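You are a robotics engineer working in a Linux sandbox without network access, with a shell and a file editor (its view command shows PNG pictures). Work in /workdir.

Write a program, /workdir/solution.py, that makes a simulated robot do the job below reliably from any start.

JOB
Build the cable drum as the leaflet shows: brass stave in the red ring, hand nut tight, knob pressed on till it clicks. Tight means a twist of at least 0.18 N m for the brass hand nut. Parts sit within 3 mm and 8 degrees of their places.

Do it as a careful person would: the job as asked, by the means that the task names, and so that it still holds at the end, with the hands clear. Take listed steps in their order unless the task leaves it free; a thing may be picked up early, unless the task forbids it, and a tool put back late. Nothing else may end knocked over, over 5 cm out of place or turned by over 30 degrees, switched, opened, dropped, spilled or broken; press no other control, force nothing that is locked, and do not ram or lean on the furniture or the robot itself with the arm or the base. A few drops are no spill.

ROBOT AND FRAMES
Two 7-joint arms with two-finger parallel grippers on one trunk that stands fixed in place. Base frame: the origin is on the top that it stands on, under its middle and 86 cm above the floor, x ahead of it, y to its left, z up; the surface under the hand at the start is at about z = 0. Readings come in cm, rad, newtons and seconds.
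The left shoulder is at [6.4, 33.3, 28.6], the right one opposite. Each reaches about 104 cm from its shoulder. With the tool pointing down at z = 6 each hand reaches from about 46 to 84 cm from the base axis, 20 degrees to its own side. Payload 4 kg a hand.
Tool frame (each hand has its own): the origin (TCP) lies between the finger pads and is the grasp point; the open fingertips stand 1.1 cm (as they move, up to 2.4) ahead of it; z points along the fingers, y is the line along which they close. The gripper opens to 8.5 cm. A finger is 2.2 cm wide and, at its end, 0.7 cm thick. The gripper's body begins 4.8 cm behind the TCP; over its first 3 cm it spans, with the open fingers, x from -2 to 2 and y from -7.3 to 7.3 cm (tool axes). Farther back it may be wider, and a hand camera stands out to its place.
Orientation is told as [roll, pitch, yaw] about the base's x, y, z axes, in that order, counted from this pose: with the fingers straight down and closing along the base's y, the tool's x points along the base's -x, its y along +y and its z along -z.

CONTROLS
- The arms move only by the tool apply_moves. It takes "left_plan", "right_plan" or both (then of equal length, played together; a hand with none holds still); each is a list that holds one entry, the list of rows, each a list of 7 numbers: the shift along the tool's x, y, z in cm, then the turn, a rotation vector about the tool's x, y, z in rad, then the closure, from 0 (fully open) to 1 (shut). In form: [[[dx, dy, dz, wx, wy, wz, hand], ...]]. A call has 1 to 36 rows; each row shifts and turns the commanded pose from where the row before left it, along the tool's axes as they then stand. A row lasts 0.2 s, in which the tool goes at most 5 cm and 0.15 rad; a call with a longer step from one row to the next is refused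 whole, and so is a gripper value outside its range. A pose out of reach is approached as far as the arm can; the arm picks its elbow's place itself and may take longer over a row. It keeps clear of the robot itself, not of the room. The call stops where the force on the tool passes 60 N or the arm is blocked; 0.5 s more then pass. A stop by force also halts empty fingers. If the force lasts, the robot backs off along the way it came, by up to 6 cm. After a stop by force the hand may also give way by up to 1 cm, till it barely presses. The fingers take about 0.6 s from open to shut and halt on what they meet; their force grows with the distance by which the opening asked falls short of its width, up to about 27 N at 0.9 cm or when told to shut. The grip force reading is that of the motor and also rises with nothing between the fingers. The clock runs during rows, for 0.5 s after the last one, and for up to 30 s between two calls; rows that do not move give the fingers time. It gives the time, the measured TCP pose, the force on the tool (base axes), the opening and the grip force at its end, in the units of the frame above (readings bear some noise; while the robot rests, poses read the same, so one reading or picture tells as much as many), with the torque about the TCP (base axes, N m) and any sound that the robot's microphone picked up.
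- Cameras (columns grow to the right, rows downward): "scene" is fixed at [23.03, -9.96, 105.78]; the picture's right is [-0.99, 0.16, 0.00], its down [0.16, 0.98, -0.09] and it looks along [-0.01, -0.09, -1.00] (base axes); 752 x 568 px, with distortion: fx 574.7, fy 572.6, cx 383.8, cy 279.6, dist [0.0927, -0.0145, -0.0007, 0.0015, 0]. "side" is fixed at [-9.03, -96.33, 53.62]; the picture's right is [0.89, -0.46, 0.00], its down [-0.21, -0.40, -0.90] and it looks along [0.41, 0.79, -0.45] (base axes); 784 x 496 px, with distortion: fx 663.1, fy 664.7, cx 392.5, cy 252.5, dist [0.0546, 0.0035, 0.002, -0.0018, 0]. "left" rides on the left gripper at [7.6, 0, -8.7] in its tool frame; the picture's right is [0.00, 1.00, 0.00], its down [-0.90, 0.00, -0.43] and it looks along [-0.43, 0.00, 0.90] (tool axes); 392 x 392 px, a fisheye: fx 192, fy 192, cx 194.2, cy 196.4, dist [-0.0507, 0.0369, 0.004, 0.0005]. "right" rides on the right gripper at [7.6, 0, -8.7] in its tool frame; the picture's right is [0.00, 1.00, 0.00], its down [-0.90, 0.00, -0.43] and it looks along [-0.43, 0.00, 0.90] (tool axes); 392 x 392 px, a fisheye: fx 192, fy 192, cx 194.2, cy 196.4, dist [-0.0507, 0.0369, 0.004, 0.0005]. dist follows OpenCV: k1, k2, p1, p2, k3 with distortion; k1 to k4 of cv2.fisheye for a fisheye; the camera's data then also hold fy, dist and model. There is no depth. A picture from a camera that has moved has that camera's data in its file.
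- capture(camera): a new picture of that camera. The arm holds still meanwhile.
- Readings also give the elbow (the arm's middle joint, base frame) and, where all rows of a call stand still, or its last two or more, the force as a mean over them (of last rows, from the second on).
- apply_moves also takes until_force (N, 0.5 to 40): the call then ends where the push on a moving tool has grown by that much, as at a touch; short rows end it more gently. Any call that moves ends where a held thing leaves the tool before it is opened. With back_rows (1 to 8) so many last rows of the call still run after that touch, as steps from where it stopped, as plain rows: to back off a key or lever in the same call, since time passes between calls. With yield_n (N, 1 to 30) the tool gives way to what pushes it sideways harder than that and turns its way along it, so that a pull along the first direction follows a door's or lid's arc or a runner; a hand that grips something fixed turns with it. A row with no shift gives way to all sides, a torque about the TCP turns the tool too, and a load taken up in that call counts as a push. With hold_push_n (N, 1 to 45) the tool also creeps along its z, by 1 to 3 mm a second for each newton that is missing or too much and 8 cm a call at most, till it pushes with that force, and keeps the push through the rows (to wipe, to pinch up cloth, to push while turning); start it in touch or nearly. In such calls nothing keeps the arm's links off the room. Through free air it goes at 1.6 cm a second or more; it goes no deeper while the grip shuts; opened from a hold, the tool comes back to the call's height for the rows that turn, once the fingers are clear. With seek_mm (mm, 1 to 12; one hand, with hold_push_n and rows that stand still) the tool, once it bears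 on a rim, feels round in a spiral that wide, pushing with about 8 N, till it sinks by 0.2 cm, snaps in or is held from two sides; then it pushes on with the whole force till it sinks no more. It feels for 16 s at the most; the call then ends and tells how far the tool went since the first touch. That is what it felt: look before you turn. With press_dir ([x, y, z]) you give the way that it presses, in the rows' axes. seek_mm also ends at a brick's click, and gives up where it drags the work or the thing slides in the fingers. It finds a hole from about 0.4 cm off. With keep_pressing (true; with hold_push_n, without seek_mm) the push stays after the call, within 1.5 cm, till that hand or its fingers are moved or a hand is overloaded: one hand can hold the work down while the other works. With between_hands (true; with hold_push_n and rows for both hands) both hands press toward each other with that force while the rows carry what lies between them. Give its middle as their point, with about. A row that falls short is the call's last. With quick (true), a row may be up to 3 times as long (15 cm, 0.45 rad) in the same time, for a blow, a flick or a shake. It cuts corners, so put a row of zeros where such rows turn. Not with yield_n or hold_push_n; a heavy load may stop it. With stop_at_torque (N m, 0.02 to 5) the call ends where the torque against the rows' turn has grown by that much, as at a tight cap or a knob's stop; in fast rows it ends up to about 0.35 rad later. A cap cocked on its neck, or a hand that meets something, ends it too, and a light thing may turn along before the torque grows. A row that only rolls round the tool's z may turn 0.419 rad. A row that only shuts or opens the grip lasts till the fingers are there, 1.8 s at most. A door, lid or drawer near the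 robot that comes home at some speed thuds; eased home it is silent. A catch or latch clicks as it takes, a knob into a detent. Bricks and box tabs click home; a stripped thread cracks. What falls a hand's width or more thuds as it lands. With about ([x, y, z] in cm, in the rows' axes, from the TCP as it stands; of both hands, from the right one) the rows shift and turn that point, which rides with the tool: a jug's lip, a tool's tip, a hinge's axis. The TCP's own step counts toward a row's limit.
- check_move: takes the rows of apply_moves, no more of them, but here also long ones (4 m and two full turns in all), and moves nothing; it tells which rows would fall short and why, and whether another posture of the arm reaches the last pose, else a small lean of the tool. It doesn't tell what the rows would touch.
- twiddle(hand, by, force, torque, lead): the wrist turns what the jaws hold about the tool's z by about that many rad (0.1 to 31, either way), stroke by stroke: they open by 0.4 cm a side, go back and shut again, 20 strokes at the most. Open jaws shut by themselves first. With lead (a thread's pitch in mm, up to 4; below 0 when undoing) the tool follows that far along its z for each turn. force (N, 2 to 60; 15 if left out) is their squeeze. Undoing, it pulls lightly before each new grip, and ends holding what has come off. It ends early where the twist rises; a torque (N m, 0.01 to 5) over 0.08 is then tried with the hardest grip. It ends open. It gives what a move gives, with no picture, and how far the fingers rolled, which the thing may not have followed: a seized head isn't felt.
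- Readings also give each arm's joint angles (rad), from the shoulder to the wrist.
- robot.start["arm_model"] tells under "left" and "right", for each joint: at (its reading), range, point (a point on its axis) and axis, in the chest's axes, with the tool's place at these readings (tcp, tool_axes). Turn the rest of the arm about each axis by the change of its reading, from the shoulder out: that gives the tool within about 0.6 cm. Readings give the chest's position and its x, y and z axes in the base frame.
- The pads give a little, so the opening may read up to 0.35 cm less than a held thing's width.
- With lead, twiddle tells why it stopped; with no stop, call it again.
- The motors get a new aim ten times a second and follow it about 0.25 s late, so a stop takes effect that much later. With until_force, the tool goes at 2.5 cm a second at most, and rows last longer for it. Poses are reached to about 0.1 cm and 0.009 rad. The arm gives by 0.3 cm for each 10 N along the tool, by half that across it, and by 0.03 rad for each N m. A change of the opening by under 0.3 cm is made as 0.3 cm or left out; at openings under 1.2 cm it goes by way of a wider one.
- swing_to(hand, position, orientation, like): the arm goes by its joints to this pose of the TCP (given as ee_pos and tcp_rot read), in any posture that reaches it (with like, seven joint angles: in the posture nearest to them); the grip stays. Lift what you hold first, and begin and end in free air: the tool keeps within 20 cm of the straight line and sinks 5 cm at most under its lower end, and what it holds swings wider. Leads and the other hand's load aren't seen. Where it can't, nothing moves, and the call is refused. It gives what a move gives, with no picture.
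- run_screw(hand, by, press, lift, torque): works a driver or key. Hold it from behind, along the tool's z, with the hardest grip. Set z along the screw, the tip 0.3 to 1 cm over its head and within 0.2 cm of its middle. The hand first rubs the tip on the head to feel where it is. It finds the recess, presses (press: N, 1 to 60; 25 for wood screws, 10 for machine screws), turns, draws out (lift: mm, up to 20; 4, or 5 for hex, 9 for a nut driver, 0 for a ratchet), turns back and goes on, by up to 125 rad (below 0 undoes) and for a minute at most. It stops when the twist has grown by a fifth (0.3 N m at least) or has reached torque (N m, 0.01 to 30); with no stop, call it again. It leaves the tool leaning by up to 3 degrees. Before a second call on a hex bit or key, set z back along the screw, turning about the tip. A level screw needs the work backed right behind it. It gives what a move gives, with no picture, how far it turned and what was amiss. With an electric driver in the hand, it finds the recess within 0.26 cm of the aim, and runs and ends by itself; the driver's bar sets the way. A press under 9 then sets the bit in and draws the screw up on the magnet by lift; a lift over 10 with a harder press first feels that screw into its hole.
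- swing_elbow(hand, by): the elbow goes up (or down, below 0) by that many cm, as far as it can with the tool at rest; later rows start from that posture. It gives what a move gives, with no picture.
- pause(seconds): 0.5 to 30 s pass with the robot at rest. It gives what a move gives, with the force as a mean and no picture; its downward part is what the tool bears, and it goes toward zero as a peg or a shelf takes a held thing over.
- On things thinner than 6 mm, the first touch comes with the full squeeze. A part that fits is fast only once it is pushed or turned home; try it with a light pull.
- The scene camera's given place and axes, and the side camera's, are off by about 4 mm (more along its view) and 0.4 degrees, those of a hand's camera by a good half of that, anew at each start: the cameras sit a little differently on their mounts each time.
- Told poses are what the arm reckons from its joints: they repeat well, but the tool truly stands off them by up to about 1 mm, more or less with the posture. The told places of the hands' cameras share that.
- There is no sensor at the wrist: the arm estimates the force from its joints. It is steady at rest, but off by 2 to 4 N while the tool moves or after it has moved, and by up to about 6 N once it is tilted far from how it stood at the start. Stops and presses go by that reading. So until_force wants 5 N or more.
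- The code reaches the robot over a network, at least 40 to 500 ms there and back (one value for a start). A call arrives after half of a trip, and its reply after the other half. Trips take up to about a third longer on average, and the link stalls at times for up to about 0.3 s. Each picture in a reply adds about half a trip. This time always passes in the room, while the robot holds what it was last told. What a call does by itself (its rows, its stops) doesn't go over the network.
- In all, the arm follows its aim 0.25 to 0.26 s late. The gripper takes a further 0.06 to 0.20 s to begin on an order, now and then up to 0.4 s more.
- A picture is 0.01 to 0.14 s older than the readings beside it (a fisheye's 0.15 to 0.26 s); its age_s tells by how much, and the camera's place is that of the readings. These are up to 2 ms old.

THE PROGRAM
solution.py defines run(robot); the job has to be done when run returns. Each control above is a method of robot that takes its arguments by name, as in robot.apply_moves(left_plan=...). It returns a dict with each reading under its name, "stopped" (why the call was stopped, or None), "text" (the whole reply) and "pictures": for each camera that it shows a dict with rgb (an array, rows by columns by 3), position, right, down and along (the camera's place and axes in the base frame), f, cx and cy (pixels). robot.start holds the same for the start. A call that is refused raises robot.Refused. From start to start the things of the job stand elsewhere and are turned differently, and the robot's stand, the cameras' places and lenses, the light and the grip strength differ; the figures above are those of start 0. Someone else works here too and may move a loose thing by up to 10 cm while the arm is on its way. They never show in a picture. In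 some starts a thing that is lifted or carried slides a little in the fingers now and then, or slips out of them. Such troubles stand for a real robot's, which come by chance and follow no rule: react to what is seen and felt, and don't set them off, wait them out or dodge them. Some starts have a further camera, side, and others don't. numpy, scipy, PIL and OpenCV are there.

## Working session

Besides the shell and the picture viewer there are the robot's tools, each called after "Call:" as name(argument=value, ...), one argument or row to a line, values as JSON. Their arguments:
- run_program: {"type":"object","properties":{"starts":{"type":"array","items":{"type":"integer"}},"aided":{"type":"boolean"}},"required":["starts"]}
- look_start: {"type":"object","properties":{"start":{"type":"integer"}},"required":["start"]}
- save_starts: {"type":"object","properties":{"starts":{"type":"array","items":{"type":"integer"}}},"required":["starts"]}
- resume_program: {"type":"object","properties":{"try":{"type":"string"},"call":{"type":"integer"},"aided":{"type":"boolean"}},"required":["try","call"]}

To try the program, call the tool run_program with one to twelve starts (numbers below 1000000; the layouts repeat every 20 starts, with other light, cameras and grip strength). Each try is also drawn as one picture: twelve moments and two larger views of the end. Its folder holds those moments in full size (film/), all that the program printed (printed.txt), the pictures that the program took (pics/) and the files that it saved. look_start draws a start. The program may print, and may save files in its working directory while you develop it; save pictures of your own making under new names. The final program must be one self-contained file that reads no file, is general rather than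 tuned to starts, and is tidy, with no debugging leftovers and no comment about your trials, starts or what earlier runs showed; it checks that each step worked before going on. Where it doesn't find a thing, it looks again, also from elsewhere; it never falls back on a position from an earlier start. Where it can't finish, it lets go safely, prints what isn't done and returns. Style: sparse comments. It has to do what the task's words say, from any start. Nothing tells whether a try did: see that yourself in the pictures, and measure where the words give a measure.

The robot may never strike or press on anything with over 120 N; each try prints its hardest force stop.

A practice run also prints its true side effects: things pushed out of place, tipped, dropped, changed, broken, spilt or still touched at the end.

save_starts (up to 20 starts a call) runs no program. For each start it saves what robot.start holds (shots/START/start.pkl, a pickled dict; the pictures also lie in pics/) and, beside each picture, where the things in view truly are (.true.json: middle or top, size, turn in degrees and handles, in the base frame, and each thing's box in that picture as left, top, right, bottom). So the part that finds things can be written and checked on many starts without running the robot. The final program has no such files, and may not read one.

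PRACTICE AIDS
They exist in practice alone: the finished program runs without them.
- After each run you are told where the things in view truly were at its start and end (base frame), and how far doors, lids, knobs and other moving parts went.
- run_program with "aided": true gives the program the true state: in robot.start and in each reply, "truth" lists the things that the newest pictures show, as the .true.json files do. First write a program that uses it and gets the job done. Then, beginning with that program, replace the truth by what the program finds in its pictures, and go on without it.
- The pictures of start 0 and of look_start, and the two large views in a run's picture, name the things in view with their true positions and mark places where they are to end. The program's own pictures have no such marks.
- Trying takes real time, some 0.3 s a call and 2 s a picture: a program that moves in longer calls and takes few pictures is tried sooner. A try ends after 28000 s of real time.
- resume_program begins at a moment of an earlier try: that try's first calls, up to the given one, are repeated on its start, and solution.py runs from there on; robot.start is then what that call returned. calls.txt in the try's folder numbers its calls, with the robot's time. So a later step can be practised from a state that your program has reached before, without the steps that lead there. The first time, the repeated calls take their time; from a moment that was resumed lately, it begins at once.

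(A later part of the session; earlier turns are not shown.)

```bash
cd /workdir && ls && wc -l src/* && cat src/10_geom* src/20_parts*
```

```text
pics
runs
shots
solution.py
src
src_010
start0
w
   366 src/10_geom.py
    58 src/20_parts.py
   236 src/30_vision.py
   222 src/40_find.py
   209 src/50_arm.py
   160 src/60_hand.py
   258 src/70_bench.py
   196 src/80_grip.py
   353 src/90_job.py
  2058 total
"""Builds the cable drum of the leaflet. Lengths are in cm, angles in rad, poses 4x4 matrices."""
import copy
import itertools
from collections import namedtuple
from contextlib import suppress
from functools import cached_property, lru_cache, reduce
from operator import attrgetter

import cv2
import numpy as np
from scipy import ndimage
from scipy.sparse.csgraph import dijkstra
from scipy.spatial import cKDTree
from scipy.spatial.transform import Rotation

EX, EY, EZ = np.eye(3)
HANDS = ('left', 'right')
cost_of = attrgetter('cost')


class Trouble(Exception):
    """A step did not work."""


class Unreachable(Trouble):
    """The arm cannot get there."""


class Impasse(Trouble):
    """Trying again would not help."""


# ---------------------------------------------------------------- geometry

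def unit(v):
    return v / (np.linalg.norm(v, axis=-1, keepdims=True) + 1e-12)


def turn(vector):
    return Rotation.from_rotvec(vector).as_matrix()


def turn_vector(rot):
    return Rotation.from_matrix(rot).as_rotvec()


def frame(pos=(0, 0, 0), rot=np.eye(3)):
    pose = np.eye(4)
    pose[:3, :3], pose[:3, 3] = rot, pos
    return pose


def spin(angle):
    return frame(rot=turn(EZ * angle))


def raised(pose, height):
    return frame(EZ * height) @ pose


def shifted(poses, shifts):
    poses = np.array(poses)
    poses[..., :3, 3] += shifts
    return poses


def inverse(pose):
    return frame(-pose[:3, 3] @ pose[:3, :3], pose[:3, :3].T)


def carry(pose, points):
    return points @ pose[:3, :3].T + pose[:3, 3]


def local(pose, points):
    return (points - pose[:3, 3]) @ pose[:3, :3]


def heading(pose):
    return np.arctan2(pose[1, 0], pose[0, 0])


def tilt(pose):
    return np.arccos(np.clip(pose[2, 2], -1, 1))


def wrap(angle, period=2 * np.pi):
    return (angle + period / 2) % period - period / 2


def polar(radius, angle):
    return np.stack([radius * np.cos(angle), radius * np.sin(angle)], -1)


def around(count, first=0.0):
    return first + np.arange(count) * 2 * np.pi / count


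def swing(a, b):
    """The shortest turn that takes direction a to direction b."""
    axis = np.cross(a, b)
    if np.linalg.norm(axis) < 1e-9:
        axis = np.cross(a, EX if abs(a[0]) < 0.9 else EY)
    return turn(unit(axis) * np.arccos(np.clip(a @ b, -1, 1)))


def between(a, b, share):
    rot = a[:3, :3] @ turn(turn_vector(a[:3, :3].T @ b[:3, :3]) * share)
    return frame(a[:3, 3] + (b[:3, 3] - a[:3, 3]) * share, rot)


def apart(a, b):
    return np.linalg.norm(a[:3, 3] - b[:3, 3]), np.linalg.norm(turn_vector(a[:3, :3].T @ b[:3, :3]))


# ---------------------------------------------------------------- shapes

class Outline:
    """A circle (given its radius) or a star-shaped polygon (given its corners, anticlockwise)."""

    def __init__(self, shape):
        self.round = np.isscalar(shape)
        if self.round:
            self.reach = shape
            angles = around(int(np.clip(shape * 28, 12, 72)))
            self.points, self.normals = polar(shape, angles), polar(1.0, angles)
            return
        corners = np.asarray(shape, float)
        sides = np.roll(corners, -1, 0) - corners
        lengths = np.linalg.norm(sides, axis=1)
        ends = np.cumsum(lengths)

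        def walk(count):
            way = (np.arange(count) + 0.5) * ends[-1] / count
            i = np.searchsorted(ends, way)
            return corners[i] + sides[i] * (1 - (ends[i] - way) / lengths[i])[:, None], unit(sides[i])

        self.points, along = walk(6 * int(np.clip(ends[-1] / 1.3, 3, 16)))
        self.normals = along[:, ::-1] * (1, -1)
        bearings = np.arctan2(corners[:, 1], corners[:, 0])
        facing = ((around(720, -np.pi)[:, None] - bearings) % (2 * np.pi)).argmin(1)
        outward = unit(sides[:, ::-1] * (1, -1))
        self.lines = np.column_stack([outward, (outward * corners).sum(1)])[facing]
        self.reach = np.linalg.norm(corners, axis=1).max()

    def depth(self, xy):
        x, y = xy[..., 0], xy[..., 1]
        inside = self.reach - np.hypot(x, y)
        if self.round:
            return inside
        line = self.lines[np.rint(np.arctan2(y, x) * 360 / np.pi + 360).astype(int) % 720]
        return np.minimum(line[..., 2] - line[..., 0] * x - line[..., 1] * y, inside)

    def grazed(self, eye):
        """Points at which a line of sight from eye touches the outline."""
        if self.round:
            distance = np.hypot(*eye)
            if distance <= self.reach:
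                return np.zeros((0, 2))
            side = np.arccos(self.reach / distance)
            return polar(self.reach, np.arctan2(eye[1], eye[0]) + np.array([side, -side]))
        facing = ((eye - self.points) * self.normals).sum(1) > 0
        change = np.flatnonzero(facing != np.roll(facing, -1))
        return (self.points[change] + np.roll(self.points, -1, 0)[change]) / 2


def with_z(xy, z):
    return np.column_stack([xy, np.broadcast_to(z, len(xy))])


def rim(outline, z, at=(0, 0)):
    return with_z(outline.points + at, z), with_z(outline.normals[:, ::-1] * (-1, 1), 0)


class Tube:
    """An upright prism with an optional bore."""

    def __init__(self, outer, z0, z1, stuff, bore=None, at=(0, 0)):
        self.outer, self.bore = Outline(outer), None if bore is None else Outline(bore)
        self.z0, self.z1, self.at, self.stuff = z0, z1, np.array(at, float), stuff

    def moved(self, shift):
        twin = copy.copy(self)
        twin.at, twin.z0, twin.z1 = self.at + shift[:2], self.z0 + shift[2], self.z1 + shift[2]
        return twin

    @property
    def rims(self):
        return [rim(o, z, self.at) for o in (self.outer, self.bore) if o for z in (self.z0, self.z1)]

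    def silhouette(self, eye):
        heights = np.arange(self.z0 + 0.25, self.z1 - 0.2, 0.25)
        feet = self.outer.grazed(eye[:2] - self.at) + self.at
        points = with_z(np.repeat(feet, len(heights), 0), np.tile(heights, len(feet)))
        return points, np.broadcast_to(EZ, points.shape)

    def hides(self, points, ways):
        rise = np.where(np.abs(ways[:, 2]) < 1e-6, 1e-6, ways[:, 2])
        a, b = (self.z0 + 0.01 - points[:, 2]) / rise, (self.z1 - 0.01 - points[:, 2]) / rise
        near, far = np.maximum(np.minimum(a, b), 0.0), np.minimum(np.maximum(a, b), 1.0)
        start, step = points[:, :2] - self.at, ways[:, :2]
        closest = -(start * step).sum(1) / ((step * step).sum(1) + 1e-9)
        span = self.outer.reach / (np.linalg.norm(step, axis=1) + 1e-9)
        offsets = np.array([0.0] if self.outer.round else [-1, -0.6, -0.3, 0, 0.3, 0.6, 1])
        shares = np.clip(closest[:, None] + span[:, None] * offsets, near[:, None], far[:, None])
        hit = (self.outer.depth(start[:, None] + step[:, None] * shares[..., None]) > 0.03).any(1)
        if self.bore:
            hit &= np.minimum(self.bore.depth(start + step * near[:, None]),
                              self.bore.depth(start + step * far[:, None])) < -0.03
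        return hit & (near < far)

    def skin(self, pitch):
        line = np.arange(-self.outer.reach, self.outer.reach, pitch) + pitch / 2
        grid = np.stack(np.meshgrid(line, line), -1).reshape(-1, 2)
        keep = self.outer.depth(grid) > 0.08
        if self.bore:
            keep &= self.bore.depth(grid) < -0.08
        cap = grid[keep] + self.at
        yield with_z(cap, self.z1), np.tile(EZ, (len(cap), 1))
        yield with_z(cap, self.z0), np.tile(-EZ, (len(cap), 1))
        for z in np.arange(self.z0 + 0.15, self.z1 - 0.05, pitch):
            yield with_z(self.outer.points + self.at, z), with_z(self.outer.normals, 0)

    def hull(self):
        return np.vstack([with_z(self.outer.points + self.at, z) for z in (self.z0, self.z1)])

    def distance(self, points):
        side = -self.outer.depth(points[..., :2] - self.at)
        end = np.maximum(self.z0 - points[..., 2], points[..., 2] - self.z1)
        return np.hypot(np.maximum(side, 0), np.maximum(end, 0)) + np.minimum(np.maximum(side, end), 0)


def directions(count):
    z = 1 - (2 * np.arange(count) + 1) / count
    return with_z(polar(np.sqrt(1 - z * z), np.arange(count) * 2.39996), z)


class Ball:
    rims = []

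    def __init__(self, radius, centre, stuff):
        self.radius, self.centre, self.stuff = radius, np.array(centre, float), stuff

    def moved(self, shift):
        return Ball(self.radius, self.centre + shift, self.stuff)

    def silhouette(self, eye):
        sine = self.radius / np.linalg.norm(eye - self.centre)
        rot = swing(EZ, unit(eye - self.centre))
        ring = polar(1.0, around(40))
        points = with_z(ring * np.sqrt(1 - sine ** 2), sine) * self.radius
        return points @ rot.T + self.centre, with_z(ring[:, ::-1] * (-1, 1), 0) @ rot.T

    def hides(self, points, ways):
        start = points - self.centre
        share = np.clip(-(start * ways).sum(1) / (ways * ways).sum(1), 0, 1)
        return np.linalg.norm(start + ways * share[:, None], axis=1) < self.radius - 0.03

    def skin(self, pitch):
        normals = directions(int(12 * (self.radius / pitch) ** 2))
        yield normals * self.radius + self.centre, normals

    def hull(self):
        return directions(120) * self.radius + self.centre

    def distance(self, points):
        return np.linalg.norm(points - self.centre, axis=-1) - self.radius


class Body:
    """Solids and printed outlines (shape, z, centre). A part's z axis is the one that ends up vertical."""

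    def __init__(self, name, solids, marks=()):
        self.name, self.solids, self.marks = name, solids, list(marks)
        rims = [r for s in solids for r in s.rims] + [rim(Outline(r), z, at) for r, z, at in marks]
        self.rims = np.vstack([r[0] for r in rims]), np.vstack([r[1] for r in rims])
        self.hull = np.vstack([s.hull() for s in solids])
        self.middle = (self.hull.min(0) + self.hull.max(0)) / 2
        self.height = self.hull[:, 2].max()
        self.reach = np.linalg.norm(self.hull - self.middle, axis=1).max()

    def joined(self, other, shift):
        marks = [(shape, z + shift[2], shift[:2] + at) for shape, z, at in other.marks]
        return Body(self.name, self.solids + [s.moved(shift) for s in other.solids], self.marks + marks)

    @cached_property
    def skin(self):
        """Points of the outer surface, their normals and what they are made of."""
        pieces = [(*piece, s.stuff) for s in self.solids for piece in s.skin(max(0.25, self.reach / 14))]
        points, normals = np.vstack([p[0] for p in pieces]), np.vstack([p[1] for p in pieces])
        stuffs = np.concatenate([np.full(len(p[0]), p[2]) for p in pieces])
        outer = self.distance(points + normals * 0.05) > 0
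        return points[outer], normals[outer], stuffs[outer]

    def hides(self, points, eye):
        ways = eye - points
        return np.any([s.hides(points, ways) for s in self.solids], 0)

    def edges(self, eye):
        """Points and tangents of the edges that show from eye."""
        lines = [self.rims] + [s.silhouette(eye) for s in self.solids]
        points, tangents = np.vstack([l[0] for l in lines]), np.vstack([l[1] for l in lines])
        seen = ~self.hides(points, eye)
        return points[seen], tangents[seen]

    def faces(self, eye):
        """The skin that shows from eye."""
        points, normals, stuffs = self.skin
        front = np.flatnonzero((unit(eye - points) * normals).sum(1) > 0.2)
        front = front[~self.hides(points[front], eye)]
        return points[front], normals[front], stuffs[front]

    def distance(self, points):
        return np.min([s.distance(points) for s in self.solids], 0)


class Thing:
    """A body where it stands. The arms keep margin farther away from it than from other things."""

    def __init__(self, body, pose, margin=0.0):
        self.body, self.pose, self.margin = body, pose, margin

    @property
    def middle(self):
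        return carry(self.pose, self.body.middle)

    def distance(self, points):
        return self.body.distance(local(self.pose, points))

    def hides(self, points, eye):
        ways = unit(points - eye)
        near = np.linalg.norm(np.cross(ways, self.middle - eye), axis=1) < self.body.reach
        if near.any():
            near[near] = self.body.hides(local(self.pose, points[near]), local(self.pose, eye))
        return near


def clearance(things, centres, radii, limit=3.0, floor=0.0):
    """The least gap between each set of balls and the floor or the things, up to limit."""
    points, radii = centres.reshape(-1, 3), np.broadcast_to(radii, centres.shape[:-1]).ravel()
    gaps = np.minimum(points[:, 2] - radii - floor, limit)
    if len(points):
        low, high = points.min(0) - radii.max() - limit, points.max(0) + radii.max() + limit
        squares = (points * points).sum(1)
    for thing in things if len(points) else ():
        middle, reach = thing.middle, thing.body.reach + thing.margin
        if (middle > low - reach).all() and (middle < high + reach).all():
            near = np.flatnonzero(squares - 2 * points @ middle + middle @ middle < (reach + radii + limit) ** 2)
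            gaps[near] = np.minimum(gaps[near], thing.distance(points[near]) - radii[near] - thing.margin)
    return gaps.reshape(centres.shape[:-1]).min(-1)


def hexagon(across_flats):
    return polar(across_flats / np.sqrt(3), around(6, np.pi / 6))


def box(x0, x1, y0, y1, z0, z1, stuff=0):
    w, d = abs(x1 - x0) / 2, abs(y1 - y0) / 2
    return Tube([(w, d), (-w, d), (-w, -d), (w, -d)], z0, z1, stuff, at=((x0 + x1) / 2, (y0 + y1) / 2))


def rod(start, end, radius, margin=0.0):
    body = Body('rod', [Tube(radius, 0, np.linalg.norm(np.subtract(end, start)), 0)])
    return Thing(body, frame(start, swing(EZ, unit(np.subtract(end, start)))), margin)


# ---------------------------------------------------------------- the parts

WOOD, BLACK, STEEL, DULL_STEEL, BRASS, DULL_BRASS, AMBER, ORANGE, RED, BLUE, PAPER = range(11)
LOOKS = np.array([  # tones of each stuff and their spread
    [(0.0, 0.17, 0.25), (0.5, 0.06, 0.09)], [(-0.9, 0.06, 0.04), (0.4, 0.08, 0.1)],
    [(-0.15, 0.02, 0.0), (0.6, 0.06, 0.07)], [(-0.4, 0.14, 0.2), (0.5, 0.1, 0.16)],
    [(-0.28, 0.08, 0.36), (0.5, 0.045, 0.07)], [(-0.8, 0.2, 0.5), (0.6, 0.08, 0.14)],
    [(-0.7, 0.36, 1.15), (0.5, 0.11, 0.35)], [(-0.4, 0.58, 0.53), (0.4, 0.11, 0.17)],
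    [(-0.35, 0.6, 0.02), (0.45, 0.25, 0.1)], [(-0.55, -0.2, -0.32), (0.5, 0.13, 0.14)],
    [(0.4, 0.0, 0.0), (0.3, 0.05, 0.06)]], np.float32)
MIRRORING_BENCH = np.array([{STEEL: DULL_STEEL, BRASS: DULL_BRASS}.get(stuff, stuff) for stuff in range(len(LOOKS))])
HOLES = polar(4.2, around(6, -np.pi / 2))
CRANK_THROW = 6.0

BASE = Body('drum shaft', [
    Tube(6.5, 0, 1.2, BLACK), Tube(0.8, 1.2, 10.8, STEEL),
    Tube(hexagon(1.2), 10.8, 12.95, STEEL), Tube(0.39, 13.0, 14.7, STEEL)],
    [(0.42, 1.2, at) for at in HOLES] + [(1.27, 1.2, HOLES[0])])
SLEEVE = Body('sleeve', [Tube(1.29, 0, 5.0, STEEL, 0.83)])
SILVER_STAVE, BRASS_STAVE = (
    Body(name, [Tube(0.7, 0.92, 5.88, stuff), Tube(0.32, 0.03, 0.92, stuff), Tube(0.32, 5.88, 6.77, stuff)])
    for name, stuff in (('silver stave', STEEL), ('brass stave', AMBER)))
FLANGE = Body('top flange', [Tube(6.0, 0.03, 0.67, BLACK, 0.83), Tube(1.7, 0.67, 2.18, BRASS, 0.82)],
              [(0.41, 0.67, at) for at in HOLES])
BEARING = Body('bearing', [Tube(1.73, 0, 1.0, STEEL, 1.46), Tube(1.46, 0, 1.0, RED, 1.07),
                           Tube(1.07, 0, 1.0, STEEL, 0.82)])
COLLAR = Body('collar', [Tube(1.28, 0.02, 1.38, BLUE, 0.83)])
TEETH = polar(np.tile([2.75, 2.75, 2.25, 2.13, 2.25], 12),
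              (around(12)[:, None] + np.radians([-2, 2, 8, 15, 22])).ravel())
SPROCKET = Body('sprocket', [Tube(TEETH, 0, 0.45, STEEL, hexagon(1.28)), Tube(1.45, 0.45, 1.3, STEEL, hexagon(1.28))])
LEVER = np.vstack([polar(1.05, np.linspace(-1.52, 1.52, 9)) + (CRANK_THROW / 2, 0),
                   polar(1.38, np.linspace(1.52, 4.763, 11)) - (CRANK_THROW / 2, 0)])
CRANK = Body('crank arm', [Tube(LEVER, 0, 0.9, ORANGE, at=(CRANK_THROW / 2, 0)),
                           Tube(0.38, 0.9, 2.9, STEEL, at=(CRANK_THROW, 0))], [(hexagon(1.28), 0.9, (0, 0))])
WASHER = Body('washer', [Tube(1.28, 0.02, 0.39, STEEL, 0.44)])
NUT = Body('hand nut', [Tube(1.57, 0.65, 1.6, BRASS, 0.42), Tube(0.9, 0, 0.65, BRASS, 0.42)])
KNOB = Body('knob', [Ball(1.5, (0, 0, 2.1), BLACK), Tube(0.84, 0, 0.9, BLACK, 0.4)])

# The trays' frames: under the washer's post and under the brass stave's hole.
SMALL_TRAY = Body('tray of small parts', [
    box(-14.5, 3.5, -10, 16, 0, 1), box(-9.4, -8.6, 11, 15, 1, 1.8), box(-3.4, -2.6, 11, 15, 1, 1.8),
    Tube(0.3, 1, 2.0, WOOD, at=(-11, 6)), Tube(0.8, 1, 1.8, WOOD), Tube(0.3, 1.8, 2.4, WOOD)])
STAVE_TRAY = Body('tray of staves', [
    box(-9, 9, -9.5, 16.5, 0, 1), box(-8, 8, -7.3, 1.3, 1, 2), Tube(0.75, 1, 2.2, WOOD, at=(0, 9.5))])
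RACK = [(SILVER_STAVE if x or y else BRASS_STAVE, np.array((x, y, 1.1))) for y in (0, -6) for x in (0, -5.8, 5.8)]
FULL_RACK = reduce(lambda body, slot: body.joined(*slot), RACK, STAVE_TRAY)
FULL_POST = SMALL_TRAY.joined(WASHER, 1.8 * EZ)
TWO_ENDED = (SLEEVE, SILVER_STAVE, BRASS_STAVE, BEARING, COLLAR, WASHER)
LAYING_TILTS = {SILVER_STAVE: (90, 70, 50), BRASS_STAVE: (90, 70, 50), KNOB: (0, 104), NUT: (0, 30, 90), BEARING: (0, 30, 90),
                **dict.fromkeys((FLANGE, SPROCKET, CRANK, WASHER), (0, 30, 55))}

# The leaflet's frame: the middle of its foot, x toward the wall. The sheet leans back along its own x.
SHEET, SHEET_LEAN = Body('leaflet', [box(0, 29.7, -21, 21, -0.2, 0, PAPER)]), frame(rot=turn(-1.09 * EY))
KEEP_OUT = [Body(name, [box(*span)]) for name, span in (
    ('wall', (18, 40, -90, 90, 0, 120)), ('drawers', (3.5, 20, -12, 43, 34, 80)),
    ('shelf', (-11, 20, -12, 90, 76, 90)), ('tins and cups', (1.5, 20, 21, 80, 0, 19)))]
```

```bash
cd /workdir && cat src/30_vision* src/40_find*
```

```text
# ---------------------------------------------------------------- pictures

TOOL_DOWN = np.diag([-1.0, 1.0, -1.0])
MIX = np.array([[0.58, 0.58, 0.58], [1.4, -1.4, 0], [0.7, 0.7, -1.4]], np.float32)


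def camera_pose(picture):
    u, _, v = np.linalg.svd(np.column_stack([picture['right'], picture['down'], picture['along']]))
    return frame(picture['position'], u @ v)


def sample(image, uv):
    flat = np.asarray(uv, np.float32).reshape(-1, 2)
    padded = np.zeros((len(flat) // 256 + 1, 256, 2), np.float32)
    padded.reshape(-1, 2)[:len(flat)] = flat
    values = cv2.remap(image, padded, None, cv2.INTER_LINEAR, borderMode=cv2.BORDER_REPLICATE)
    return values.reshape((-1,) + image.shape[2:])[:len(flat)].reshape(uv.shape[:-1] + image.shape[2:])


def likeness(tones, stuff):
    """From 0 to 1, how much these tones look like the stuff."""
    return np.exp(-0.5 * (((tones - LOOKS[stuff, 0]) / LOOKS[stuff, 1]) ** 2).sum(-1))


class Mount:
    """Where a camera sits on what carries it."""

    def __init__(self, pose):
        self.pose = pose


class Shot:
    """A picture and where it was taken from. Groups of balls that stand in its way are blanked out."""

    def __init__(self, picture, mount, carrier=np.eye(4), blockers=()):
        self.mount, self.carrier = mount, carrier
        self.rgb = np.asarray(picture['rgb'], np.uint8)
        self.focal = np.array([picture['f'], picture.get('fy', picture['f'])])
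        self.centre = np.array([picture['cx'], picture['cy']])
        self.fisheye = picture.get('model') == 'fisheye'
        self.dist = np.r_[picture.get('dist', []), np.zeros(5)]
        self.clear = np.zeros(self.rgb.shape[:2], np.uint8)
        self.clear[4:-4, 4:-4] = 1
        if self.fisheye:
            rows, columns = np.indices(self.clear.shape)
            self.clear[np.hypot(columns - self.centre[0], rows - self.centre[1]) > 1.06 * self.focal[0]] = 0
        for balls in blockers:
            self.blank(self.clear, (balls[:, None, :3] + (balls[:, None, 3:] + 0.08) * directions(24)).reshape(-1, 3))

    def blank(self, mask, points):
        points = points[local(self.pose, points)[:, 2] > 0.5]
        if len(points) > 2:
            cv2.fillConvexPoly(mask, cv2.convexHull(np.rint(self.project(points)).astype(np.int32)), 0)

    def without(self, things):
        """The mask of the pixels that show none of the things."""
        mask = self.clear.copy()
        for thing in things:
            for solid in thing.body.solids:
                self.blank(mask, carry(thing.pose, solid.hull()))
        return cv2.erode(mask, None)

    @cached_property
    def tones(self):
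        """Log brightness, red over green and green over blue, balanced on the wood of the bench."""
        red, green, blue = np.moveaxis(np.log(cv2.GaussianBlur(self.rgb.astype(np.float32), (0, 0), 0.7) + 4), 2, 0)
        tones = np.dstack([(red + green + blue) / 3, red - green, green - blue])
        wood = tones[((tones > (3.8, 0.08, 0.14)) & (tones < (5.5, 0.6, 0.8))).all(2) & (self.clear > 0)]
        return tones + np.float32(LOOKS[WOOD][0] - (np.median(wood, 0) if len(wood) > 500 else (4.8, 0.2, 0.3)))

    @cached_property
    def mixed(self):
        return self.rgb.astype(np.float32) @ MIX.T

    @cached_property
    def grain(self):
        """The doubled direction of the edge at each pixel, as a vector that is shorter for faint edges."""
        smooth = cv2.GaussianBlur(self.mixed, (0, 0), 0.7)
        dx, dy = (cv2.Sobel(smooth, cv2.CV_32F, *order, scale=0.125) for order in ((1, 0), (0, 1)))
        xx, xy, yy = (dx * dx).sum(2), (dx * dy).sum(2), (dy * dy).sum(2)
        return np.dstack([xx - yy, 2 * xy]) * (self.clear / (xx + yy + 40))[..., None].astype(np.float32)

    @property
    def pose(self):
        return self.carrier @ self.mount.pose

    @property
    def eye(self):
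        return self.pose[:3, 3]

    def project(self, points):
        x, y, z = np.moveaxis(local(self.pose, points), -1, 0)
        k = self.dist
        if self.fisheye:
            r = np.hypot(x, y) + 1e-9
            t = np.minimum(np.arctan2(r, z), 1.4)
            t2 = t * t
            scale = t * (1 + t2 * (k[0] + t2 * (k[1] + t2 * (k[2] + t2 * k[3])))) / r
            u, v = x * scale, y * scale
        else:
            z = np.maximum(z, 0.7 * np.hypot(x, y) + 1e-6)
            x, y = x / z, y / z
            r2 = x * x + y * y
            scale = 1 + r2 * (k[0] + r2 * (k[1] + r2 * k[4]))
            u = x * scale + 2 * k[2] * x * y + k[3] * (r2 + 2 * x * x)
            v = y * scale + k[2] * (r2 + 2 * y * y) + 2 * k[3] * x * y
        return np.stack([u, v], -1) * self.focal + self.centre

    def slopes(self, points):
        """Pixels of the points and how they move per cm along each axis."""
        uv = self.project(points[:, None] + np.vstack([np.zeros(3), np.eye(3) * 0.01]))
        return uv[:, 0], (uv[:, 1:] - uv[:, :1]) * 100

    def shows(self, points, others=()):
        ok = sample(self.clear, self.project(points)) > 0
        for thing in others:
            ok &= ~thing.hides(points, self.eye)
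        return ok

    def tones_at(self, points):
        return sample(self.tones, self.project(points))

    def outline(self, body, pose, others=()):
        """Visible edge points of a body: their places, pixels, image normals and slopes."""
        points, tangents = body.edges(local(pose, self.eye))
        points, tangents = carry(pose, points), tangents @ pose[:3, :3].T
        uv, slopes = self.slopes(points)
        along = np.einsum('ni,nij->nj', tangents, slopes)
        ok = self.shows(points, others) & (np.linalg.norm(along, axis=1) > 0.3 * np.abs(slopes).max((1, 2)))
        return points[ok], uv[ok], unit(along[ok, ::-1] * (1, -1)), slopes[ok]

    def find_edges(self, uv, normals, reach):
        """How far along each normal the picture has an edge, and how strong that is."""
        steps = np.arange(-reach - 1.5, reach + 1.6, 0.5)
        line = uv[:, None] + normals[:, None] * steps[:, None]
        aside = normals[:, None, ::-1] * (0.8, -0.8)
        profile = sum(sample(self.mixed, line + k * aside) for k in (-1, 0, 1)) / 3
        change = np.linalg.norm(profile[:, 3:] - profile[:, :-3], axis=2) / 1.5
        steps = steps[2:-2] + 0.25
        steps = np.r_[steps[0] - 0.5, steps][1:change.shape[1] - 1]
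        before, here, after = change[:, :-2], change[:, 1:-1], change[:, 2:]
        merit = np.sqrt(here) * np.exp(-0.7 * (steps / reach) ** 2) * ((here >= before) & (here > after))
        rows, best = np.arange(len(uv)), merit.argmax(1)
        a, b, c = before[rows, best], here[rows, best], after[rows, best]
        offset = steps[best] + 0.25 * np.clip((a - c) / np.minimum(a - 2 * b + c, -1e-6), -1, 1)
        return offset, b * (merit[rows, best] > 0)


class Fit(Thing):
    """support: the share of its count edge points that the pictures bear out. spread: how loose the pose is."""

    def __init__(self, body, pose, support, count, spread):
        super().__init__(body, pose)
        self.support, self.count, self.spread = support, count, spread


FREE = np.array([3, 3, 3, 1, 1, 1])
FLAT = np.array([3, 3, 1e-3, 1e-4, 1e-4, 1])
UNTURNED = np.array([3, 3, 1e-3, 1e-4, 1e-4, 1e-4])
LEANING = np.array([1, 1, 0.05, 0.03, 0.03, 0.05])
ON_A_GUIDE = np.array([0.01, 0.01, 1, 0.01, 0.01, 0.1])
HELD = np.array([0.3, 0.3, 0.005, 0.003, 0.01, 0.1])
HELD_BY_FLATS = np.array([0.3, 0.3, 0.005, 0.003, 0.01, 1e-4])


def fit(body, pose, shots, slack=FREE, reaches=(3, 2, 1.5, 1.5), others=(), axes=np.eye(3), mount=None):
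    """Moves a body till its edges lie on those of the shots.

    slack is how far it is expected to shift along and turn about the axes. A mount is corrected along with it.
    """
    slack = np.r_[slack, [0.3] * 3 + [0.01] * 3 if mount else []]
    gone, support, count, spread = np.zeros(len(slack)), 0.0, 0, slack
    for reach in reaches:
        pivot = carry(pose, body.middle)
        rows, offsets, strengths = [], [], []
        for shot in shots:
            points, uv, normals, slopes = shot.outline(body, pose, others)
            if len(points) < 4:
                continue
            offset, strength = shot.find_edges(uv, normals, reach)
            pull = np.einsum('nij,nj->ni', slopes, normals)
            row = [pull @ axes, np.cross(points - pivot, pull) @ axes]
            if mount:
                rot = shot.pose[:3, :3] * (shot.mount is mount)
                row += [-pull @ rot, -np.cross(points - shot.eye, pull) @ rot]
            rows.append(np.hstack(row))
            offsets.append(offset)
            strengths.append(strength)
        if not rows:
            break
        rows, offsets, strengths = np.vstack(rows), np.concatenate(offsets), np.concatenate(strengths)
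        trust = np.clip((strengths - 2.5) / 9, 0, 1)
        step = np.zeros(len(slack))
        for width in np.geomspace(reach, max(0.3, reach / 5), 5):
            weights = trust / (1 + ((offsets - rows @ step) / width) ** 2) ** 2
            normal = rows.T @ (rows * weights[:, None]) + np.diag(slack ** -2.0)
            step = np.linalg.solve(normal, rows.T @ (weights * offsets) - gone / slack ** 2)
        gone += step
        pose = frame(pivot + axes @ step[:3], turn(axes @ step[3:6])) @ frame(-pivot) @ pose
        if mount:
            mount.pose = mount.pose @ frame(step[6:9], turn(step[9:]))
        support = np.mean(trust * np.exp(-((offsets - rows @ step) / 0.7) ** 2))
        count, spread = len(offsets), np.sqrt(np.diag(np.linalg.inv(normal)))
    return Fit(body, pose, support, count, spread)


def slide(body, pose, shots, shifts, others=()):
    """The best of the shifts (n, 3) for a body to lie along the edges of the shots, and how well it then does."""
    total, count = np.zeros(len(shifts)), 30
    for shot in shots:
        _, uv, normals, slopes = (values[::1 + len(body.rims[0]) // 250] for values in shot.outline(body, pose, others))
        doubled = np.column_stack([normals[:, 0] ** 2 - normals[:, 1] ** 2, 2 * normals[:, 0] * normals[:, 1]])
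        total += np.einsum('nsk,nk->s', sample(shot.grain, uv[:, None] + shifts @ slopes), doubled)
        count += len(uv)
    return frame(shifts[total.argmax()]) @ pose, total.max() / count


def window(across, pitch, heights=(0,)):
    line = np.arange(-round(across / pitch), round(across / pitch) + 1) * pitch
    return np.array(list(itertools.product(line, line, heights)))


def colouring(thing, shots, others=()):
    """From 0 to 1, how well the colours in the shots suit the thing."""
    total, count = 0.0, 1e-6
    for shot in shots:
        points, normals, stuffs = thing.body.faces(local(thing.pose, shot.eye))
        points, normals = carry(thing.pose, points), normals @ thing.pose[:3, :3].T
        ways = unit(shot.eye - points)
        facing = (ways * normals).sum(1)
        stuffs = np.where(2 * facing * normals[:, 2] < ways[:, 2], MIRRORING_BENCH[stuffs], stuffs)
        facing *= shot.shows(points, others)
        total, count = total + facing @ likeness(shot.tones_at(points), stuffs), count + facing.sum()
    return total / count


# ---------------------------------------------------------------- finding things

def seen_as(shots, points, stuff, others=()):
    """How much each point looks like the stuff, on average over the shots that show it, and how many do."""
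    flat = points.reshape(-1, 3)
    total, count = np.zeros((2, len(flat)))
    for shot in shots:
        shown = shot.shows(flat, others)
        total += shown * likeness(shot.tones_at(flat), stuff)
        count += shown
    return (total / (count + 0.3)).reshape(points.shape[:-1]), count.reshape(points.shape[:-1])


class Patch:
    """A grid of points over a stretch of the bench, with their tones in each shot."""

    def __init__(self, shots, origin, xs, ys, heights=(1, 2, 3, 5, 6, 8), pitch=0.3):
        self.shots, self.pitch, self.views = shots, pitch, []
        lines = np.arange(*xs, pitch), np.arange(*ys, pitch), heights
        self.grid = carry(origin, np.stack(np.meshgrid(*lines, indexing='ij'), -1))
        points = self.grid.reshape(-1, 3)
        for shot in shots:
            sharpness = shot.focal[0] / np.linalg.norm(points - shot.eye, axis=1)
            index = np.flatnonzero(sharpness > 3)
            uv = shot.project(points[index]).astype(np.float32)
            self.views.append((index, uv, (sharpness[index] / 6) ** 2, sample(shot.tones, uv)))

    def spots(self, stuff, radius, top=9.0, others=()):
        """The places up to top that look most like a blot of the stuff with this radius, and how much."""
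        total, count = np.zeros((2, self.grid.size // 3))
        for shot, (index, uv, weights, tones) in zip(self.shots, self.views):
            free = sample(shot.without(others), uv) > 0
            total[index] += weights * free * likeness(tones, stuff)
            count[index] += weights * np.where(free, 1, 0.3)
        like, size = (total / (count + 0.5)).reshape(self.grid.shape[:-1]), radius / self.pitch
        score = ndimage.gaussian_filter(like, (0.55 * size, 0.55 * size, 0))
        score -= 0.8 * ndimage.gaussian_filter(like, (1.3 * size, 1.3 * size, 0))
        score[self.grid[..., 2] > top] = -1
        width = 2 * int(0.7 * size) + 1
        peaks = score == ndimage.maximum_filter(score, (width, width, 5))
        order = np.argsort(-score[peaks])[:40]
        return self.grid[peaks][order], score[peaks][order]


def best_views(shots, point, radius, others, count=4):
    ring = point + with_z(polar(radius, around(8)), 0.5)
    worth = [shot.shows(ring, others).mean() ** 2 * shot.focal[0] / np.linalg.norm(shot.eye - point) for shot in shots]
    return [shots[i] for i in np.argsort(worth)[::-1][:count] if worth[i] > max(1.5, 0.4 * max(worth))]


def turned(body, pose, rot):
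    """The pose after a turn about the body's own axes through its middle."""
    return pose @ frame(body.middle, rot) @ frame(-body.middle)


def lowest(body, pose):
    return carry(pose, body.hull)[:, 2].min()


def attitudes(body):
    """Turns to try first, and further turns to try on the best of them."""
    if body is CRANK:
        return ([turn(EZ * yaw) for yaw in around(36)],
                [turn(EZ * yaw) @ turn(EY * pitch) @ turn(EX * roll)
                 for yaw in (0, np.pi) for pitch in (-0.2, 0, 0.2) for roll in around(16)])
    tilts = np.radians({FLANGE: (0, 6, 12, 20, 165), KNOB: (0, 30, 60, 90, 105, 125, 150),
                        SPROCKET: (0, 15, 30, 160, 180)}.get(body, (0, 20, 40, 65, 90)))
    first = [turn(EZ * yaw) @ turn(EY * lean) @ turn(-EZ * yaw) for lean in tilts
             for yaw in around(1 + int(np.sqrt(np.sin(lean)) * (9 + 4 * body.reach)))]
    if body is SPROCKET:
        first += [turn(EZ * yaw) for yaw in (0.13, 0.26, 0.39)]
    further = {FLANGE: around(96)[:16], SPROCKET: around(72)[:12]}.get(body, (0,))
    return first, [turn(EZ * yaw) for yaw in further] + [turn(EX * np.pi)] * (body is NUT)


def merit(found, shots, others):
    """From 0 to 1, how well edges and colours bear out a fit, and how well it rests on something and in nothing."""
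    lines = max(slide(found.body, found.pose, shots, np.zeros((1, 3)), others)[1], 0)
    points = carry(found.pose, found.body.skin[0])
    gap = clearance(others, points, np.zeros(len(points)))
    return np.sqrt(found.support * lines * colouring(found, shots, others)) / (1 + (gap / 0.7) ** 4)


LEVELS = np.array([0, 1, 1.2, 1.8, 2, 6.9])
STEADY_TILTS = {KNOB: (0, 104), NUT: (0, 90, 180), SPROCKET: (0, 180), CRANK: (0,), FLANGE: (0,)}


def settle(body, pose, shots, others):
    """The fit and its merit, lying steadily on a level face unless the shots speak against that."""
    fits = [(fit(body, pose, shots, others=others), 0.88)]
    pose = fits[0][0].pose
    steady = min(np.radians(STEADY_TILTS.get(body, (0, 90, 180))), key=lambda angle: abs(angle - tilt(pose)))
    if abs(steady - tilt(pose)) < 0.35:
        axis = np.r_[unit(pose[:2, 2]) * np.sin(steady), np.cos(steady)]
        pose = turned(body, pose, swing(EZ, axis @ pose[:3, :3]))
        gaps = LEVELS - lowest(body, pose)
        fits += [(fit(body, raised(pose, gap), shots, FLAT, others=others), 1.0) for gap in sorted(gaps, key=abs)[:2]]
    return max(((found, weight * merit(found, shots, others)) for found, weight in fits), key=lambda pair: pair[1])


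def recognise(body, spot, shots, others):
    """The fit near the spot in which the body best suits the shots, and its merit."""
    first, further = attitudes(body)
    near = [thing for thing in others if thing.distance(spot) < 9]

    def best_of(poses, shifts):
        guesses = sorted((slide(body, pose, shots[:3], shifts, near) for pose in poses), key=lambda guess: -guess[1])
        return [settle(body, pose, shots, near) for pose, _ in guesses[:3]]

    poses = [frame(spot, rot) @ frame(-body.middle) for rot in first]
    level, heights = (6.9, (0,)) if spot[2] > 7 else (1.8, (-1.8, -1.3, -0.8, 0))
    fits = best_of([raised(pose, level - lowest(body, pose)) for pose in poses],
                   window(0.8 + 0.25 * body.reach, 0.25, heights))
    if len(further) > 1:
        pose = max(fits, key=lambda pair: pair[1])[0].pose
        fits += best_of([turned(body, pose, rot) for rot in further], window(0.4, 0.2, (-0.5, 0, 0.5)))
    return max(fits, key=lambda pair: pair[1])


SURE, PLAUSIBLE, DOUBTFUL = 0.4, 0.27, 0.2
TELLTALES = {  # the stuff, radius and greatest height of the blot by which a part is noticed
    FLANGE: (BLACK, 5.5, 2), CRANK: (ORANGE, 2.5, 3), COLLAR: (BLUE, 1.3, 3), BEARING: (RED, 1.8, 3),
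    NUT: (BRASS, 1.6, 3), KNOB: (BLACK, 1.5, 3), SPROCKET: (STEEL, 2.4, 3), WASHER: (STEEL, 1.3, 3),
    SLEEVE: (STEEL, 1.5, 6), BRASS_STAVE: (AMBER, 1.2, 3), SILVER_STAVE: (STEEL, 1.2, 3)}


def bare_around(found, shots, others):
    """The share of a fringe around the fit that shows wood. It is low for a piece of some larger thing."""
    wood = count = 20
    for shot in shots:
        outside = shot.without([found]) | (1 - shot.clear)
        width = max(2, round(0.9 * shot.focal[0] / np.linalg.norm(found.middle - shot.eye)))
        fringe = (outside > cv2.erode(outside, None, iterations=width)) & (shot.without(others) > 0)
        wood, count = wood + np.sum(likeness(shot.tones[fringe], WOOD) > 0.15), count + fringe.sum()
    return wood / count


def find_part(body, patch, others, hints=()):
    """The part and its merit, wherever on the patch, or at one of the hints, it lies free of the other things."""
    masked = [thing for thing in others if thing.body not in (SMALL_TRAY, STAVE_TRAY)]
    spots, scores = patch.spots(*TELLTALES[body], masked)
    best = None, 0.0
    for spot, share in [*zip(spots[:10], scores / max(scores[0], 0.02)), *((hint, 1.0) for hint in hints)]:
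        shots = best_views(patch.shots, spot, TELLTALES[body][1], others)
        if shots and share > 0.25:
            found, worth = recognise(body, spot, shots, others)
            worth *= share ** 0.3 * bare_around(found, shots, masked) ** 1.5
            best = max(best, (found, worth), key=lambda pair: pair[1])
        if best[1] > SURE:
            break
    return best


def best_on_guide(body, poses, shots, drum):
    """The best fit of a part on the drum that starts from one of the poses, and its merit."""
    fits = [fit(body, pose, shots, ON_A_GUIDE, others=[drum]) for pose in poses]
    return max(((found, np.sqrt(found.support * colouring(found, shots, [drum]))) for found in fits), key=lambda pair: pair[1])


def hexagon_agrees(pose, shot):
    """Whether the corners of the sprocket's hole point as the pose says, and not a tooth further on."""
    angles = around(72)
    corners, face = (carry(pose, with_z(polar(radius, angles), SPROCKET.height)) for radius in (0.69, 1.05))
    return np.linalg.norm(shot.tones_at(corners) - shot.tones_at(face), axis=1) @ np.cos(6 * angles) < 0


def find_tray(body, spots, shots, others):
    """The tray whose frame stands under one of the spots, with what belongs on it."""
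    for spot in spots:
        views = best_views(shots, spot, 8, others)
        guesses = [slide(body, frame(spot * (1, 1, 0)) @ spin(yaw), views[:3], window(0.75, 0.25), others)
                   for yaw in around(120)]
        found = fit(body, max(guesses, key=lambda guess: guess[1])[0], views, FLAT, (4, 3, 2, 1.5), others)
        if found.support > 0.36:
            return found
    return None


def find_base(shots):
    """The black disc that has a red ring on its circle of holes."""
    angles, best = around(72), (0.02, None)
    centres, scores = Patch(shots, np.eye(4), (0, 85), (-65, 65), [1.2], 0.8).spots(BLACK, 6.5)
    for centre, score in zip(centres[:8], scores):
        red = seen_as(shots, centre + with_z(polar(4.2, angles), 0)[:, None] + with_z(polar(0.8, around(8)), 0), RED)[0]
        red = ndimage.gaussian_filter1d(red.mean(1), 1.5, mode='wrap')
        if score * np.ptp(red) > best[0]:
            best = score * np.ptp(red), frame(centre * (1, 1, 0)) @ spin(angles[red.argmax()] + np.pi / 2)
    if best[1] is None:
        return None
    pose = max((slide(BASE, best[1] @ spin(a), shots, window(2.2, 0.2)) for a in np.linspace(-0.4, 0.4, 11)),
               key=lambda guess: guess[1])[0]
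    return fit(BASE, pose, shots, FLAT, (4, 3, 2, 2))


def find_leaflet(shots, near):
    """The frame of the leaflet that faces the point near."""
    def lattice(xs, ys):
        return with_z(np.array(list(itertools.product(xs, ys))), 0)

    paper = carry(SHEET_LEAN, lattice((0.8, 4, 9, 15), np.linspace(-19.5, 19.5, 9)))
    wood = np.vstack([lattice((-1, -3), np.linspace(-19.5, 19.5, 9)), lattice((1, 4), (-24, -22, 22, 24))])

    def best_of(poses):
        turned = np.swapaxes(poses[:, :3, :3], 1, 2)
        score = 0
        for points, sign in ((paper, 1), (wood, -1)):
            points = points @ turned + poses[:, None, :3, 3]
            score = score + sign * (seen_as(shots, points, PAPER)[0] - seen_as(shots, points, WOOD)[0]).mean(1)
        return poses[score.argmax()], score.max()

    def refined(pose):
        for step in (1.2, 0.4):
            pose, score = best_of(np.array([pose @ frame((x * step, y * step * 1.5, 0)) @ spin(a * step * 0.03)
                                            for x, y, a in itertools.product(range(-3, 4), repeat=3)]))
        return pose, score

    shifts = np.array([frame((x, y, 0)) for x in np.arange(9, 40, 1.5) for y in np.arange(-40, 41, 4.0)])
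    guesses = sorted((best_of(frame(near * (1, 1, 0)) @ spin(a) @ shifts) for a in around(45)), key=lambda g: -g[1])
    pose, score = max((refined(guess) for guess, _ in guesses[:5]), key=lambda g: g[1])
    return pose if score > 0.5 else None
```

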